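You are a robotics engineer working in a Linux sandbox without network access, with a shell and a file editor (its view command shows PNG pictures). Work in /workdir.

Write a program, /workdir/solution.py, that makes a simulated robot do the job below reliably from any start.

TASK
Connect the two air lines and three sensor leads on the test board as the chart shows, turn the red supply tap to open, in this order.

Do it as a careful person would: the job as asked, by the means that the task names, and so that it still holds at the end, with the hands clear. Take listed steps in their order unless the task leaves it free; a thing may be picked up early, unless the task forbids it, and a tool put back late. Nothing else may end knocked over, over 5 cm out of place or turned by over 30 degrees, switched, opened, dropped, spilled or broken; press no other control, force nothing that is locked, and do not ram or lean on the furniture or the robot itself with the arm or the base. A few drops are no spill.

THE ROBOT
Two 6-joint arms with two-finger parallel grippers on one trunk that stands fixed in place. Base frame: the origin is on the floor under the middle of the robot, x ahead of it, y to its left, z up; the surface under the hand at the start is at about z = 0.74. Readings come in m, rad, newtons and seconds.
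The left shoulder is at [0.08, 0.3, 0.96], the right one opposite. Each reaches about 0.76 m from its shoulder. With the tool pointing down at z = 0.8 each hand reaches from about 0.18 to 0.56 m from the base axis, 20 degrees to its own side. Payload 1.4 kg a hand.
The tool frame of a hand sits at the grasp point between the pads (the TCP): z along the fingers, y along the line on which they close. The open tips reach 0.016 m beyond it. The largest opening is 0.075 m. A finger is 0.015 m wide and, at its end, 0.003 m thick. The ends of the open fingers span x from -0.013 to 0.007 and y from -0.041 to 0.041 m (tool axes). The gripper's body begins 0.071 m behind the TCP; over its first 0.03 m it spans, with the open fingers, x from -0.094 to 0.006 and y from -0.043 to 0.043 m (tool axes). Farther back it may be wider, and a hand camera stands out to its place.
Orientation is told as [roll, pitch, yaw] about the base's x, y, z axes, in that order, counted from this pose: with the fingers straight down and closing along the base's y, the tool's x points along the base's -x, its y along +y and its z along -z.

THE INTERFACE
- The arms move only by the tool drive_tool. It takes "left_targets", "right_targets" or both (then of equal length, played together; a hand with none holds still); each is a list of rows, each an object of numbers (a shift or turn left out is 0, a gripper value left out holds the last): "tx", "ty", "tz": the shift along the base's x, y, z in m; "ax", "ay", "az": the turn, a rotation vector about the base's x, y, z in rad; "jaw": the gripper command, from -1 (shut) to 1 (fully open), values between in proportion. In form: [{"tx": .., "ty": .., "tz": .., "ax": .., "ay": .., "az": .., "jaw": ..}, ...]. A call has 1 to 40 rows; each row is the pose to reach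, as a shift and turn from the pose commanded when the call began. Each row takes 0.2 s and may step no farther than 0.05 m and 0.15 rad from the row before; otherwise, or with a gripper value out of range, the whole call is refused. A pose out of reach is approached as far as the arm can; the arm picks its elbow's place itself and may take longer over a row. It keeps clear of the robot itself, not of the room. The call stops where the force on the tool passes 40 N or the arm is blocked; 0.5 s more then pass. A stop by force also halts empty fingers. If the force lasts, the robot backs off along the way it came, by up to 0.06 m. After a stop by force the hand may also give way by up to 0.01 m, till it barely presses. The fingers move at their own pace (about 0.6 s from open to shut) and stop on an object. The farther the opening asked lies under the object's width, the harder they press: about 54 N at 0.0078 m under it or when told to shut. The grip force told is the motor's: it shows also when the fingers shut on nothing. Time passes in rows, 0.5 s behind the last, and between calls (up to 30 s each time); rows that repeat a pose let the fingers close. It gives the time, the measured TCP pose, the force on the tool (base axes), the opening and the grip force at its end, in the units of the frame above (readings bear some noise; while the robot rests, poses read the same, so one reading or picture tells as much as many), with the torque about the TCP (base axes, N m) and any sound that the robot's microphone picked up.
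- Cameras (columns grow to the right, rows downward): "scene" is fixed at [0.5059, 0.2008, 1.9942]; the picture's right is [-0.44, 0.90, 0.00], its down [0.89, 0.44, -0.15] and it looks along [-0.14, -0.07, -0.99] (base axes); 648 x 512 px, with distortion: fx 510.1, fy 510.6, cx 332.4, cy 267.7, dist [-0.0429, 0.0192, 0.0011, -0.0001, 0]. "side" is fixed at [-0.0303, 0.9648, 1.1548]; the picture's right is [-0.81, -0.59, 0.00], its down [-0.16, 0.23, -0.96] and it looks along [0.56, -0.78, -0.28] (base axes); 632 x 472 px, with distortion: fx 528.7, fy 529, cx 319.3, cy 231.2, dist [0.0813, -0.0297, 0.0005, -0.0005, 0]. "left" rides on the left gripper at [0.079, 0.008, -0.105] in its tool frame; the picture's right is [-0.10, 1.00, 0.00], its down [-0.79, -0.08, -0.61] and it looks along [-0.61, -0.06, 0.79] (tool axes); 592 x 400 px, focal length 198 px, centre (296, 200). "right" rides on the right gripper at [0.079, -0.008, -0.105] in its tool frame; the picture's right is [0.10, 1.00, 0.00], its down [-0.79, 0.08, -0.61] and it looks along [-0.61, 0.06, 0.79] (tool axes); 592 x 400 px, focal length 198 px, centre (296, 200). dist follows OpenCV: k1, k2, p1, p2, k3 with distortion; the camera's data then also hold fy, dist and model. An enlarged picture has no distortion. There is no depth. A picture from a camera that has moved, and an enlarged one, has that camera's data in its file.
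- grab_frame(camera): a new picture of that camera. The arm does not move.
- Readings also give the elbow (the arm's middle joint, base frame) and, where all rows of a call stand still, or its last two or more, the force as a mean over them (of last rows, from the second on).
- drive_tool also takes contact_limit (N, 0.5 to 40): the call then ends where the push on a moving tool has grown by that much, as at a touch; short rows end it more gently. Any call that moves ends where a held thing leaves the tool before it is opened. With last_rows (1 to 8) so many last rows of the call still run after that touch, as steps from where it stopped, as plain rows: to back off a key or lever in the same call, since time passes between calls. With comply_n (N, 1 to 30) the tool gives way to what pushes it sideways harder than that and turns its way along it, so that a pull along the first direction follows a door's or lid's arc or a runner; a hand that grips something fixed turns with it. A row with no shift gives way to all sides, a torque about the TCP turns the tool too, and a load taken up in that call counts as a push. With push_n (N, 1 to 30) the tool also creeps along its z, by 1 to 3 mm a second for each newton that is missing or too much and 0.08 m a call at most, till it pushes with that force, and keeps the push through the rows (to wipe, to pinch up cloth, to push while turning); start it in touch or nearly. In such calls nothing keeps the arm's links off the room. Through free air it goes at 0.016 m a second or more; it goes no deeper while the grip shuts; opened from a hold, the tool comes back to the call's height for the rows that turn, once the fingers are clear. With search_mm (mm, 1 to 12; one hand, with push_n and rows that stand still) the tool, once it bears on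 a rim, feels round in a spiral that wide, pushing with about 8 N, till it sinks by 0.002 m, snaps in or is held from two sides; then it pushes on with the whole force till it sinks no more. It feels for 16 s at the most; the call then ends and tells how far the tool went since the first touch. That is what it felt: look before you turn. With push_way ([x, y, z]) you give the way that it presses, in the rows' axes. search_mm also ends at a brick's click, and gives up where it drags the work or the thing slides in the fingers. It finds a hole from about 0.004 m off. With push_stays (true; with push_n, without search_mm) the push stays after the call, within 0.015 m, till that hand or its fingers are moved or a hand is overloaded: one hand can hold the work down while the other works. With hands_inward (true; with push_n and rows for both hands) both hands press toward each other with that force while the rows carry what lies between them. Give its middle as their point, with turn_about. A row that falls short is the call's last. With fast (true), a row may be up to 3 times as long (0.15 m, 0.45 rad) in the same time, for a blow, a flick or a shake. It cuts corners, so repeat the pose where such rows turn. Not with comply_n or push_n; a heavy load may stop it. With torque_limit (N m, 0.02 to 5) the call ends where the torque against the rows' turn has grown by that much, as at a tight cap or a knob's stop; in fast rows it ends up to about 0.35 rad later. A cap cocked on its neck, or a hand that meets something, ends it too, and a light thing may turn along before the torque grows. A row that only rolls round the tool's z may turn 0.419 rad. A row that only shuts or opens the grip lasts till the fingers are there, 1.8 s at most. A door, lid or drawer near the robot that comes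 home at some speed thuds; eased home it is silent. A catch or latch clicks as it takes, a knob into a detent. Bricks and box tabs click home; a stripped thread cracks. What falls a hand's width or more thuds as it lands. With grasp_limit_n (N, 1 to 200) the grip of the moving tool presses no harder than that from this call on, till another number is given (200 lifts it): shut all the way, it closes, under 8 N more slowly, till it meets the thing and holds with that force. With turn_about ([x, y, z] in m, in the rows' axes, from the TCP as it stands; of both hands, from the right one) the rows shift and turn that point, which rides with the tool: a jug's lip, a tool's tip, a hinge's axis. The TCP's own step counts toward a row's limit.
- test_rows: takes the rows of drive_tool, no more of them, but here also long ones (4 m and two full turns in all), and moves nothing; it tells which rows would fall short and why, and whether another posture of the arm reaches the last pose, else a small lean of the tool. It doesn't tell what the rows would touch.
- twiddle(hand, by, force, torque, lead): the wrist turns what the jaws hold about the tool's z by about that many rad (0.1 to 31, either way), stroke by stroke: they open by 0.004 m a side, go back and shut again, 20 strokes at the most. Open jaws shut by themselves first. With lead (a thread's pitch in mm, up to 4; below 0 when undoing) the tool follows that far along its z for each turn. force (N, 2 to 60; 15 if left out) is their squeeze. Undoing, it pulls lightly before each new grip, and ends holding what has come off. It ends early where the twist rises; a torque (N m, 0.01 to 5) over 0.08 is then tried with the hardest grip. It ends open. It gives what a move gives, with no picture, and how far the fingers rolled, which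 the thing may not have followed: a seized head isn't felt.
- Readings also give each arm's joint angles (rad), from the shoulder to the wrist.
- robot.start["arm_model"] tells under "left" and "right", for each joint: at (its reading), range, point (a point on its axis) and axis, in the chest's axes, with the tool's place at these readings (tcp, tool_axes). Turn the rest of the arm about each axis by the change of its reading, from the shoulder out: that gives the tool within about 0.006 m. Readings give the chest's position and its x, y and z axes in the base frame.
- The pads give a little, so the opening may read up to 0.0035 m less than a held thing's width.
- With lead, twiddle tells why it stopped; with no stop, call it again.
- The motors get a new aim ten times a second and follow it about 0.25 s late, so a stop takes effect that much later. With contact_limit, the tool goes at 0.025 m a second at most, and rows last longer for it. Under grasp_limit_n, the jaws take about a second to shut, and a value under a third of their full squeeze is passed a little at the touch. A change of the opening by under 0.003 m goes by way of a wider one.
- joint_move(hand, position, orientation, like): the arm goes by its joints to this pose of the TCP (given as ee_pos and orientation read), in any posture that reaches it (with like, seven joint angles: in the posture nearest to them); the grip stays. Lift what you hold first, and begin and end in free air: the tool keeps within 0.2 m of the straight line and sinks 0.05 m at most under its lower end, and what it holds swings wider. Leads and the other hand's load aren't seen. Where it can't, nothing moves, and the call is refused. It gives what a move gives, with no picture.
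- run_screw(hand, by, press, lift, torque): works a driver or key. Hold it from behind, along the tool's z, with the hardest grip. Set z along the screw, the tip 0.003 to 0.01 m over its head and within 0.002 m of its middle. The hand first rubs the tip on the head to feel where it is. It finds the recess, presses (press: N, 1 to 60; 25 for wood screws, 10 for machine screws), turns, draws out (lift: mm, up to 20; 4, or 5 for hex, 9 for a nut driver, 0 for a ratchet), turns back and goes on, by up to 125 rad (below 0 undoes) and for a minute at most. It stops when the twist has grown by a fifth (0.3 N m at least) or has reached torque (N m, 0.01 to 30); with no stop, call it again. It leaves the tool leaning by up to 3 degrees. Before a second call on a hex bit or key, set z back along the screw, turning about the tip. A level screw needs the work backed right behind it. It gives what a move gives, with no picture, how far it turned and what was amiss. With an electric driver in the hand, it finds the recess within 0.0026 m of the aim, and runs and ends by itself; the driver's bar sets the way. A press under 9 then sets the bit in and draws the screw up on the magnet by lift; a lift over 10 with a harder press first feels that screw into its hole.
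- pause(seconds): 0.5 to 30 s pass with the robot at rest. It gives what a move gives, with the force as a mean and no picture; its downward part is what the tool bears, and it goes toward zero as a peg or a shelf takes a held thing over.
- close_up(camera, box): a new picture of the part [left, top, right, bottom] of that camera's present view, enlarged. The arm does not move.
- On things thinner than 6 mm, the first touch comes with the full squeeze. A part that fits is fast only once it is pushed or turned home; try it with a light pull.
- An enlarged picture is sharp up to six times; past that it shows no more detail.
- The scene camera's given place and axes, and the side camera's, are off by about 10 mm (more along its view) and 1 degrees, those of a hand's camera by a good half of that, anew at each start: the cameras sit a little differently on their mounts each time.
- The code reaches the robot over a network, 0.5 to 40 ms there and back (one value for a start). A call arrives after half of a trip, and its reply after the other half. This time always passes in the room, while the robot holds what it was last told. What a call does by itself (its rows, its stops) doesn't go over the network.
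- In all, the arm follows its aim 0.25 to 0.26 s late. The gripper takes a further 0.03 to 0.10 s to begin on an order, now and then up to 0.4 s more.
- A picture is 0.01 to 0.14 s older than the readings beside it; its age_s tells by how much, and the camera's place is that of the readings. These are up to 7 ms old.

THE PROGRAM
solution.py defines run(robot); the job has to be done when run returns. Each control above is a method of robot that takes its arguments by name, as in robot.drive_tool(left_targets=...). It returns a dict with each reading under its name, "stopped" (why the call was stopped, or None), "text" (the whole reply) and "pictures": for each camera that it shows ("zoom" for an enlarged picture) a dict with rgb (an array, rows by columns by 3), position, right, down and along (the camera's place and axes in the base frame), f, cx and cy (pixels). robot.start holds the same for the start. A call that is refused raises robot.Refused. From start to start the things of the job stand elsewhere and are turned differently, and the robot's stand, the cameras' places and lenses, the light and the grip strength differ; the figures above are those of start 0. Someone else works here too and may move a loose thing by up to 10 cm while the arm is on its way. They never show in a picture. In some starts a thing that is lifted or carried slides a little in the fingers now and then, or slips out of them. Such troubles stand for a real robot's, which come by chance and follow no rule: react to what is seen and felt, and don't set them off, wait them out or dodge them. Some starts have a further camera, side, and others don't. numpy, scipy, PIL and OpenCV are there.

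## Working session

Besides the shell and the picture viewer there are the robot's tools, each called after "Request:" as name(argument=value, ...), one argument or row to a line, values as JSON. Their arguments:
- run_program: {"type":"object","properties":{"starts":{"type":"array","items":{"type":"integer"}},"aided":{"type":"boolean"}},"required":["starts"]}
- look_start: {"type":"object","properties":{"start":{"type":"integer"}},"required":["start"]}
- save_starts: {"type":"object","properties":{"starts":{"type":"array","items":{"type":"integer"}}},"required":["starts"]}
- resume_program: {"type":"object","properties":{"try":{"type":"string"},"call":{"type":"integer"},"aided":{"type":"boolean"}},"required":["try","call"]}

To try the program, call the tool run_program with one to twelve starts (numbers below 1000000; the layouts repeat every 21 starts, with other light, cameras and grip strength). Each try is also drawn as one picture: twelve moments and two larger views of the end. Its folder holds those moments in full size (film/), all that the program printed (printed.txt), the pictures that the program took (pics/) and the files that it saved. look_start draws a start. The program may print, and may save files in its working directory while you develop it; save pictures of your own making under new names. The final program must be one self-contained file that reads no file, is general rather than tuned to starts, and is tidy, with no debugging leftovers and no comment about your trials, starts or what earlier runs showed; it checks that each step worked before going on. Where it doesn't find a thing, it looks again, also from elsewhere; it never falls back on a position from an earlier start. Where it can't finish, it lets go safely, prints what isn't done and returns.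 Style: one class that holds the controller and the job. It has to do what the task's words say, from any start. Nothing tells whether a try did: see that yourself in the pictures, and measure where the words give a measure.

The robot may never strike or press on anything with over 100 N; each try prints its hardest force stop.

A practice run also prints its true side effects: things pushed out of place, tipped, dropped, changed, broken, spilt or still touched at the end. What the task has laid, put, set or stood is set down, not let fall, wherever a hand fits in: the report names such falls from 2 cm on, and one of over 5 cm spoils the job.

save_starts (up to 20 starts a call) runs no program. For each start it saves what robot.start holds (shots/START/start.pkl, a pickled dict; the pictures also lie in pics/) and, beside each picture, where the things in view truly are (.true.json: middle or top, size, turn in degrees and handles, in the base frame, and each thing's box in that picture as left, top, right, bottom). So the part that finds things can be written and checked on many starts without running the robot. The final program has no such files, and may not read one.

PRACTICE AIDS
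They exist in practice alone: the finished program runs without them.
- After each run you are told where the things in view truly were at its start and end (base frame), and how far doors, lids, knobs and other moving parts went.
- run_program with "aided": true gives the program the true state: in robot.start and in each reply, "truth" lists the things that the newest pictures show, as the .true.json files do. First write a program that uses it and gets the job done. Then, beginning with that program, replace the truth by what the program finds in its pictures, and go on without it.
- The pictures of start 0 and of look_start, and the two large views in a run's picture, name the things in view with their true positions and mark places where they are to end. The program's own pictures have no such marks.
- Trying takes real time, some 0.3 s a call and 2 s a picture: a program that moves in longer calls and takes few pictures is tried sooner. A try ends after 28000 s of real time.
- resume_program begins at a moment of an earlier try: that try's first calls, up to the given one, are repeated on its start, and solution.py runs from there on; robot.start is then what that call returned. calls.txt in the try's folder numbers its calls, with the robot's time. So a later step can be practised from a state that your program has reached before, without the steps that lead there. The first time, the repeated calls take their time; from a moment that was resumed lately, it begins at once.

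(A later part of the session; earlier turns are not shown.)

View /workdir/tmp/o.png

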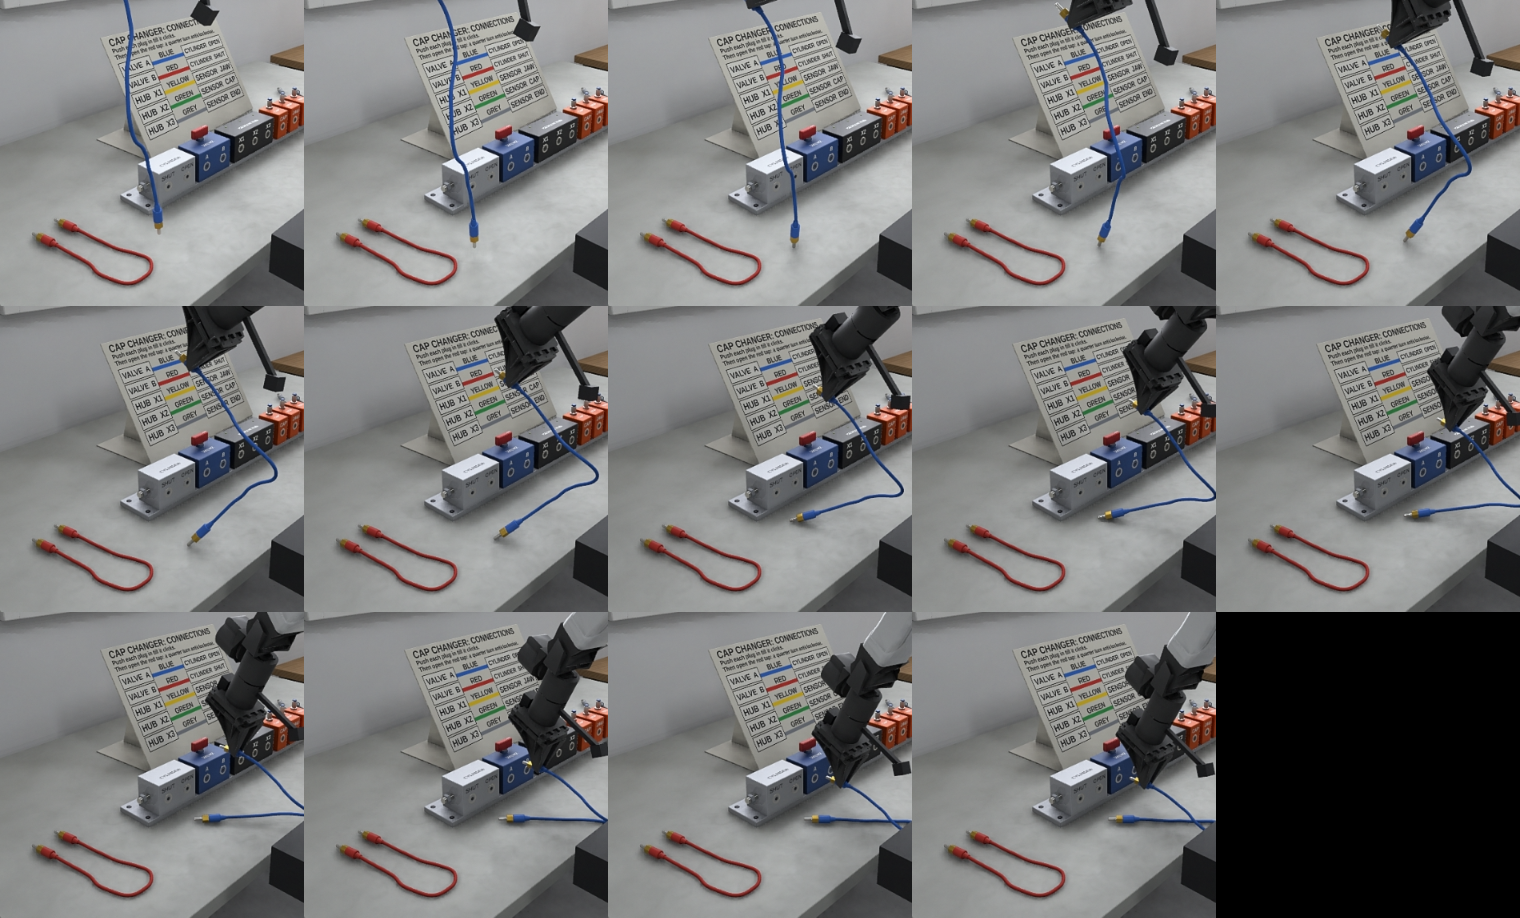

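```bash
cd /workdir; cat build.sh; wc -l src/*; cat src/a_head.py; cat src/d_ctl.py
```

```text
#!/bin/bash
# build.sh final | build.sh dev [extra.py]
cd /workdir
if [ "$1" = final ]; then cat src/[a-z]_*.py | grep -v '#dbg$' > solution.py
else cat src/[a-z]_*.py tmp/dbg.py ${2:-tmp/run_dev.py} > solution.py; fi
python3 -m py_compile solution.py && wc -l solution.py
  136 src/a_head.py
  541 src/b_vis.py
  199 src/c_kin.py
  203 src/d_ctl.py
  582 src/e_job.py
    4 src/f_run.py
 1665 total
"""Plugs the air lines and sensor leads into the test board, then opens the supply tap.

Everything is measured with the hand cameras. A model of the board and a model of a plug are
fitted to the edges in the pictures, so that each move is made relative to what the hand sees.
Lengths are in metres and angles in radians.
"""
from itertools import product
from types import SimpleNamespace

import cv2
import numpy as np
from scipy import ndimage
from scipy.optimize import least_squares
from scipy.spatial.transform import Rotation

MM = 0.001
DEG = np.pi / 180
X, Y, Z = np.eye(3)
TOOL_DOWN = np.diag([-1.0, 1.0, -1.0])
JOINTS = [0, 1, 3, 4, 5, 6]
TABLE_Z = 0.74
CLEAR_Z, HOIST_Z = 0.87, 1.35
FRONT_LIMIT, SIDE_LIMIT = 0.255, 0.58
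STAND_BOX = np.array([[-0.2, -0.445, 0.0], [0.18, 0.445, 0.842]])
SPARE_TRIES = 14

# The chart: for each lead, the hand on its side and its two sockets, in the order in which they are filled.
CHART = {
    "blue": ("left", "A", "OPEN"),
    "red": ("left", "B", "SHUT"),
    "yellow": ("right", "JAW", "X1"),
    "green": ("right", "CAP", "X2"),
    "grey": ("right", "END", "X3"),
}
LEAD_OF = {name: colour for colour, (_, *names) in CHART.items() for name in names}

# The board's frame: origin on its front face, midway between the valve's sockets; x into the
# face, y to the left, z up. A block is (right side, left side, colour, sockets).
BLOCKS = [
    (60 * MM, 160 * MM, "steel", {"SHUT": 135.9 * MM, "OPEN": 84.0 * MM}),
    (-50 * MM, 50 * MM, "blue", {"A": 26.0 * MM, "B": -26.0 * MM}),
    (-215 * MM, -66 * MM, "black", {"X1": -89.3 * MM, "X2": -140.6 * MM, "X3": -192.0 * MM}),
    (-277 * MM, -235 * MM, "orange", {"CAP": -256.2 * MM}),
    (-333 * MM, -291 * MM, "orange", {"JAW": -312.5 * MM}),
    (-390 * MM, -348 * MM, "orange", {"END": -368.8 * MM}),
]
SOCKETS = {name: y for block in BLOCKS for name, y in block[3].items()}
SOCKET_HEIGHT = 43 * MM
BLOCK_TOP, BLOCK_FOOT, BLOCK_SETBACK = 35.6 * MM, -29.4 * MM, 1.4 * MM
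RING_RADII = (9.95 * MM, 6.7 * MM)
HOLE_RADIUS = {"steel": 3.4 * MM, "blue": 3.4 * MM, "orange": 4.8 * MM}
# What the hand must keep out of: the plate, the blocks, the sensor heads, the tap and the rod end.
BOARD_BOXES = np.array([[[0, -414, -45], [86, 186, -29]], [[0, -391, -45], [60, 161, 36]], [[38, -377, 0], [54, -248, 66]],
                        [[22, -24, 0], [70, 24, 62]], [[15, 160, -14], [45, 180, 14]]]) * MM
SEAT_BOXES = np.array([[[-50, -8, -8], [0, 8, 8]], [[-70, -12, -12], [-50, 12, 3]]]) * MM
BOARD_ENDS = {"left": 186 * MM, "right": -414 * MM}
SCREWS = [np.array([x, y, -29.4]) * MM for x in (15.5, 72) for y in (175.6, -403.6)]
TAP_MIDDLE, TAP_HALF_SIZE, TAP_ROUNDING = np.array([46, 0, 52]) * MM, np.array([6, 22, 9]) * MM, 2 * MM
FACE_RGB = {"steel": (140, 143, 150), "blue": (40, 75, 140), "black": (35, 35, 35), "orange": (200, 65, 20)}
RING_RGB, PLATE_RGB, HOLE_RGB = (175, 172, 160), (135, 135, 142), (45, 45, 45)

# A plug's frame: origin at the rear of its barrel, with distances counted toward the nose.
PLUG_RADIUS = 7.5 * MM
AIR_PLUG = SimpleNamespace(barrel=22 * MM, collar=34 * MM, tip=47.5 * MM, home=33 * MM, boot=(3.9 * MM, 5 * MM))
SENSOR_PLUG = SimpleNamespace(barrel=23 * MM, collar=35 * MM, tip=44 * MM, home=35 * MM, boot=(3.6 * MM, 4.8 * MM))
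BOOT_LENGTH = 10 * MM
LEAD_LENGTH, LEAD_RADIUS, LEAD_STEP = 420 * MM, 3 * MM, 5 * MM

# Colour lies in the plane of log blue/red and log green/magenta, with the table as white.
# Each class has a hue, a half-width of that hue and a least saturation.
HUES = {"blue": (-5 * DEG, 22 * DEG, 0.42), "red": (213 * DEG, 16 * DEG, 0.4), "yellow": (150 * DEG, 18 * DEG, 0.3),
        "green": (80 * DEG, 28 * DEG, 0.2), "brass": (158 * DEG, 14 * DEG, 0.3), "orange": (183 * DEG, 13 * DEG, 0.7)}
# The mix of red, green and blue in which each colour stands out from anything neutral.
OPPONENT = {"blue": (-1, 0, 1), "red": (1, -1, 0), "yellow": (0.3, 0.7, -1), "green": (-0.5, 1, -0.5),
            "grey": (-5, 0, 5), "brass": (0.3, 0.7, -1)}

# One finger in the tool frame: x, thickness and z at its corners, as a lower and an upper hull.
FINGER = (np.array([[7, 3, 16], [-6, 3, 16], [7, 7, -5], [-26, 7, -5], [7, 19, -26], [-45, 15, -26]]) * MM,
          np.array([[7, 19, -26], [-45, 15, -26], [7, 33, -50], [-94, 22, -52], [7, 33, -70], [-94, 25, -70]]) * MM)
FINGER_TIP = np.array([7, 0, 16]) * MM
FULL_OPENING = 75 * MM
PICK_OPENING, PINCH_OPENING = 32 * MM, 20 * MM
# A plug that trails on its lead rolls easily, so leads are drawn slowly: this far in each row.
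LEAD_PACE = 5 * MM

# How far each joint's aim must lead it before friction lets it move, and its stiffness in N m.
SLACK = np.array([0.0085, 0.021, 0.016, 0.019, 0.015, 0.010])
STIFFNESS = np.array([80.0, 80.0, 80.0, 11.0, 10.0, 10.0])
# How far the joints' zeros, the tool's attitude and the board's pose may be from what is first taken for them.
DOUBTS = np.array([0.01, 0.01, 0.01, 0.04, 0.04, 0.04, 0.03, 0.03, 0.03, 0.1, 0.1, 0.005, 0.1])
LOST_AIM = 0.015
STRAIGHT_ELBOW = 0.45
JOINT_MARGIN = 0.06


def unit(v):
    return v / np.maximum(np.linalg.norm(v, axis=-1, keepdims=True), 1e-12)


def turn(vector):
    """Rotation matrix of a rotation vector."""
    return cv2.Rodrigues(np.asarray(vector, float))[0]


def turn_vector(matrix):
    return Rotation.from_matrix(matrix).as_rotvec()


def attitude(pitch, yaw=0.0, roll=0.0):
    """Tool axes with the fingers pitched forward, rolled about the heading, and the heading yawed."""
    return turn(yaw * Z) @ turn(roll * X) @ turn(-pitch * Y) @ TOOL_DOWN


def heading(angle):
    return np.array([np.cos(angle), np.sin(angle), 0.0])


def wrap(angle):
    return (angle + np.pi) % (2 * np.pi) - np.pi


def plug_shape(colour):
    return AIR_PLUG if CHART[colour][0] == "left" else SENSOR_PLUG


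def middle_of(plug):
    return plug.rear + 11 * MM * plug.axis


def length(v):
    return float(np.linalg.norm(v))


def bearing(v):
    return np.arctan2(v[1], v[0])



class Setback(Exception):
    """A step did not work; the job may try it again."""


class BoardJob:
    """Moves the arms, looks through the hand cameras and does the job."""

    def __init__(self, robot):
        self.robot = robot
        self.now = robot.start
        self.sounds = ""
        self.seated = set()
        self.failures = []
        self.views = []
        self.arms = {name: make_arm(robot.start, name) for name in ("left", "right")}
        for arm in self.arms.values():
            arm.aim = self.joints(arm)
            position, axes = self.pose(arm)
            view = make_view(robot.start["pictures"][arm.name])
            arm.camera = SimpleNamespace(eye=axes.T @ (view.eye - position), axes=view.axes @ axes, f=view.f, centre=view.centre + 0.5)

    # ------------------------------------------------------------------------------- moving

    def read_pose(self, arm):
        axes = Rotation.from_euler("xyz", self.now[f"{arm.name}_orientation"]).as_matrix() @ TOOL_DOWN
        return np.array(self.now[f"{arm.name}_ee_pos"]), axes

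    def joints(self, arm):
        """The joint angles at which the motors' model has the tool where it is read."""
        read = np.array(self.now[f"{arm.name}_joint angles"])[JOINTS]
        return solve(arm.motors, *self.read_pose(arm), read, (read - 0.3, read + 0.3))[0]

    def pose(self, arm):
        """Where the tool truly is, as far as that has been learnt."""
        return forward(arm, self.joints(arm))[:2]

    def width(self, arm):
        return self.now[f"{arm.name}_width"]

    def drive(self, arm, aims, opening=None, **options):
        """Plays joint aims as rows of the tool; tells whether they all ran."""
        steps, last = [], arm.aim
        for aim in aims:
            (before, before_axes, _), (after, after_axes, _) = forward(arm, last), forward(arm, aim)
            count = int(max(length(after - before) / 0.044, length(turn_vector(after_axes @ before_axes.T)) / 0.135)) + 1
            steps += [last + (aim - last) * (k + 1) / count for k in range(count)]
            last = aim
        for first in range(0, len(steps), 40):
            origin, origin_axes, _ = forward(arm.motors, arm.aim)
            rows = []
            for aim in steps[first:first + 40]:
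                position, axes, _ = forward(arm.motors, aim)
                numbers = np.r_[position - origin, turn_vector(axes @ origin_axes.T)].tolist()
                rows.append(dict(zip(("tx", "ty", "tz", "ax", "ay", "az"), numbers)))
                if opening is not None:
                    rows[-1]["jaw"] = 2 * opening / FULL_OPENING - 1
            self.now = self.robot.drive_tool(**{f"{arm.name}_targets": rows}, **options)
            self.sounds += str(self.now.get("heard", ""))
            arm.aim = aim
            if self.now["stopped"]:
                arm.aim, arm.aim_doubt[:] = self.joints(arm), LOST_AIM ** 2
                return False
        return True

    def move(self, arm, *poses, opening=None, pace=25 * MM, free=True, **options):
        """Takes the tool through these poses, leading each moving joint by its slack; tells whether it got through."""
        path = plan_path(arm, self.joints(arm), poses, pace)
        run_up = path - path[np.maximum(np.arange(len(path)) - 3, 0)]
        aims = list(path + arm.slack * np.clip(run_up / 0.002, -1, 1))
        done = self.drive(arm, aims[1:] + aims[-1:], opening, **options)
        if done and free:
            dbg('  short', (path[-1] - self.joints(arm)) / MM, 'miss', (self.pose(arm)[0] - poses[-1][0]) / MM) if np.abs(path[-1] - self.joints(arm)).max() > 0.02 or length(self.pose(arm)[0] - poses[-1][0]) > 8 * MM else 0  #dbg
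            learn_aim(arm, path[-1], self.joints(arm), run_up[-1])
        return done

    def travel(self, arm, position, axes, opening=None):
        """Moves an empty hand to a pose by way of a height that clears the board."""
        here, here_axes = self.pose(arm)
        poses = [(position, axes)]
        if length((position - here)[:2]) > 40 * MM or length(turn_vector(axes @ here_axes.T)) > 25 * DEG:
            if here[2] < CLEAR_Z - 10 * MM:
                self.move(arm, (np.r_[here[:2], CLEAR_Z], here_axes), pace=30 * MM)
            poses.insert(0, (np.r_[position[:2], max(position[2], CLEAR_Z)], axes))
        if not self.move(arm, *poses, opening=opening, pace=35 * MM):
            raise Setback(f"the {arm.name} hand met something on its way")

    def set_fingers(self, arm, opening):
        self.drive(arm, [arm.aim] * 4, opening)

    # ------------------------------------------------------------------------------ looking

    def look(self, arm, point=None, zoom=1.0):
        """A picture from the hand's camera, enlarged round a point."""
        position, axes = self.pose(arm)
        if point is None:
            reply, key = self.robot.grab_frame(camera=arm.name), arm.name
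        else:
            local = arm.camera.axes @ (axes.T @ (point - position) - arm.camera.eye)
            half = arm.camera.centre / zoom
            middle = np.clip(arm.camera.centre + arm.camera.f * local[:2] / max(local[2], 20 * MM),
                             half, 2 * arm.camera.centre - half)
            box = np.round(np.r_[middle - half, middle + half]).astype(int).tolist()
            reply, key = self.robot.close_up(camera=arm.name, box=box), "zoom"
        self.sounds += str(reply.get("heard", ""))
        view = make_view(reply["pictures"][key], arm.white)
        view.eye, view.axes = position + axes @ arm.camera.eye, arm.camera.axes @ axes.T
        hide_hand(view, position, axes, self.width(arm))
        return view

    def look_down(self, arm, point):
        """A wide picture of the table round a point, from as nearly above it as the arm reaches."""
        poses = []
        for pitch in np.array([0, 12, -12, 24, -24, 36]) * DEG:
            axes = attitude(pitch)
            sight = attitude(pitch + 11 * DEG)[:, 2]
            position = np.r_[point[:2], TABLE_Z] + 0.27 * sight / sight[2] - axes @ arm.camera.eye
            poses.append((np.r_[position[:2], max(position[2], 0.895)], axes))
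        self.travel(arm, *max(poses, key=lambda pose: min(spare_reach(arm, *pose), 0.15)), 0.0)
        return self.look(arm, np.r_[point[:2], TABLE_Z], 1.4)

    def sight_fingers(self, arm):
        """How far the camera sits off its given place, judged by where it sees the fingertips."""
        position, axes = self.pose(arm)
        tips = position + (FINGER_TIP + np.outer((-1, 1), Y) * (self.width(arm) / 2 + 1.8 * MM)) @ axes.T
        view = self.look(arm, tips.mean(0), 3.0)
        seen = find_fingertips(view, project(view, tips))
        if seen is None:
            return None
        rays = unit(ray(view, seen))
        across = np.eye(3) - rays[:, :, None] * rays[:, None, :]
        eye = np.linalg.solve(across.sum(0), np.einsum("nij,nj->i", across, tips))
        return axes.T @ (eye - view.eye), view.white

    def calibrate(self, arm):
        """Sets up a hand's camera over bare table; two openings must give the same result."""
        for x, y in ((0.33, 0.14), (0.3, 0.06), (0.3, 0.24), (0.36, 0.34)):
            self.travel(arm, np.array([x, arm.side * y, 0.85]), attitude(-10 * DEG), FULL_OPENING)
            found = [self.sight_fingers(arm)]
            self.set_fingers(arm, 50 * MM)
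            found.append(self.sight_fingers(arm))
            dbg('calibrate', arm.name, [f and f[0] / MM for f in found])  #dbg
            if all(found) and length(found[0][0] - found[1][0]) < 3.5 * MM:
                arm.camera.eye += 0.7 * found[0][0] + 0.3 * found[1][0]
                arm.white = found[0][1]
                return
        raise Setback(f"the {arm.name} camera does not see its fingertips")

    def socket(self, arm, name):
        origin, axes = arm.board
        return origin + axes[:, 1] * SOCKETS[name]

    def seat(self, arm, name):
        """The plug that belongs in a socket, as it lies when it is home."""
        colour, axis = LEAD_OF[name], arm.board[1][:, 0]
        return SimpleNamespace(colour=colour, rear=self.socket(arm, name) - plug_shape(colour).home * axis, axis=axis)

    def see_board(self, arm, view, board, near, doubt):
        """Updates where this arm has the board, from a guess; tells whether the picture bore it out."""
        fit = fit_board(view, *board, near, doubt, self.seated)
        good = fit.count >= 35 and fit.share > 0.5
        dbg('board', fit.count, fit.share, fit.params[:3] / MM, turn_vector(fit.axes) / DEG, view=view, edges=fit.edges, good=fit.good, quiet=good and doubt < 20 * MM and fit.share > 0.65, extra=(board, near, doubt, set(self.seated), fit.origin, fit.axes))  #dbg
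        if good:
            arm.board = fit.origin, fit.axes
            joints, (position, axes) = self.joints(arm), self.pose(arm)
            if all(np.abs(joints - sighting[0]).max() > 0.1 for sighting in arm.sightings):
                arm.sightings.append((joints, near, (fit.origin + fit.axes @ near - position) @ axes, axes.T @ fit.axes))
        return good

    def find_board(self, arm):
        """Finds the board by its blue valve and orange sensors, then fits its face."""
        for x, y in ((0.42, 0.14), (0.38, 0.05), (0.4, 0.25), (0.45, -0.02)):
            self.travel(arm, np.array([x, y - 0.2 * (arm.side < 0), 0.9]), attitude(15 * DEG), 0.0)
            view = self.look(arm)
            for origin, axes in guess_board(view):
                near = Y * np.clip((view.eye - origin) @ axes[:, 1], -0.25, 0.05)
                if self.see_board(arm, self.look(arm, origin + axes @ near, 2.0), (origin, axes), near, 30 * MM):
                    return
        raise Setback("the test board was not found")

    def study_board(self, arm):
        """Looks at the board in several postures, which shows where the arm truly is in each."""
        inner, outer = ("A", "OPEN") if arm.side > 0 else ("X3", "JAW")
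        for name, outward, above, pitch, yaw in ((inner, 0, 45, 26, 0), (inner, -50, 50, 26, 35), (inner, 0, 115, -5, 0),
                                                 (outer, 50, 115, 5, 0), (outer, 90, 45, 26, -40), (outer, 30, 45, 34, 0)):
            correct_arm(arm)
            place = self.socket(arm, name) + np.array([-70, arm.side * outward, above]) * MM
            self.travel(arm, place, attitude(pitch * DEG, arm.side * yaw * DEG), 60 * MM)
            view = self.look(arm, self.socket(arm, name), 2.2)
            self.see_board(arm, view, arm.board, SOCKETS[name] * Y, (30 if len(arm.sightings) < 3 else 15) * MM)
        if len(arm.sightings) < 4:
            arm.sightings, arm.board = [], None
            raise Setback("the test board does not show clearly")

    def see_socket(self, arm, name, doubt=8 * MM):
        """Fits the board round a socket and returns the picture."""
        view = self.look(arm, arm.board[0] + arm.board[1][:, 1] * np.clip(SOCKETS[name], -0.335, 0.1), 2.2)
        if arm.held:
            hide_plug(view, self.held_plug(arm))
        if not any(self.see_board(arm, view, arm.board, SOCKETS[name] * Y, reach) for reach in (doubt, 30 * MM)):
            raise Setback(f"socket {name} is not to be seen")
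        return view
```

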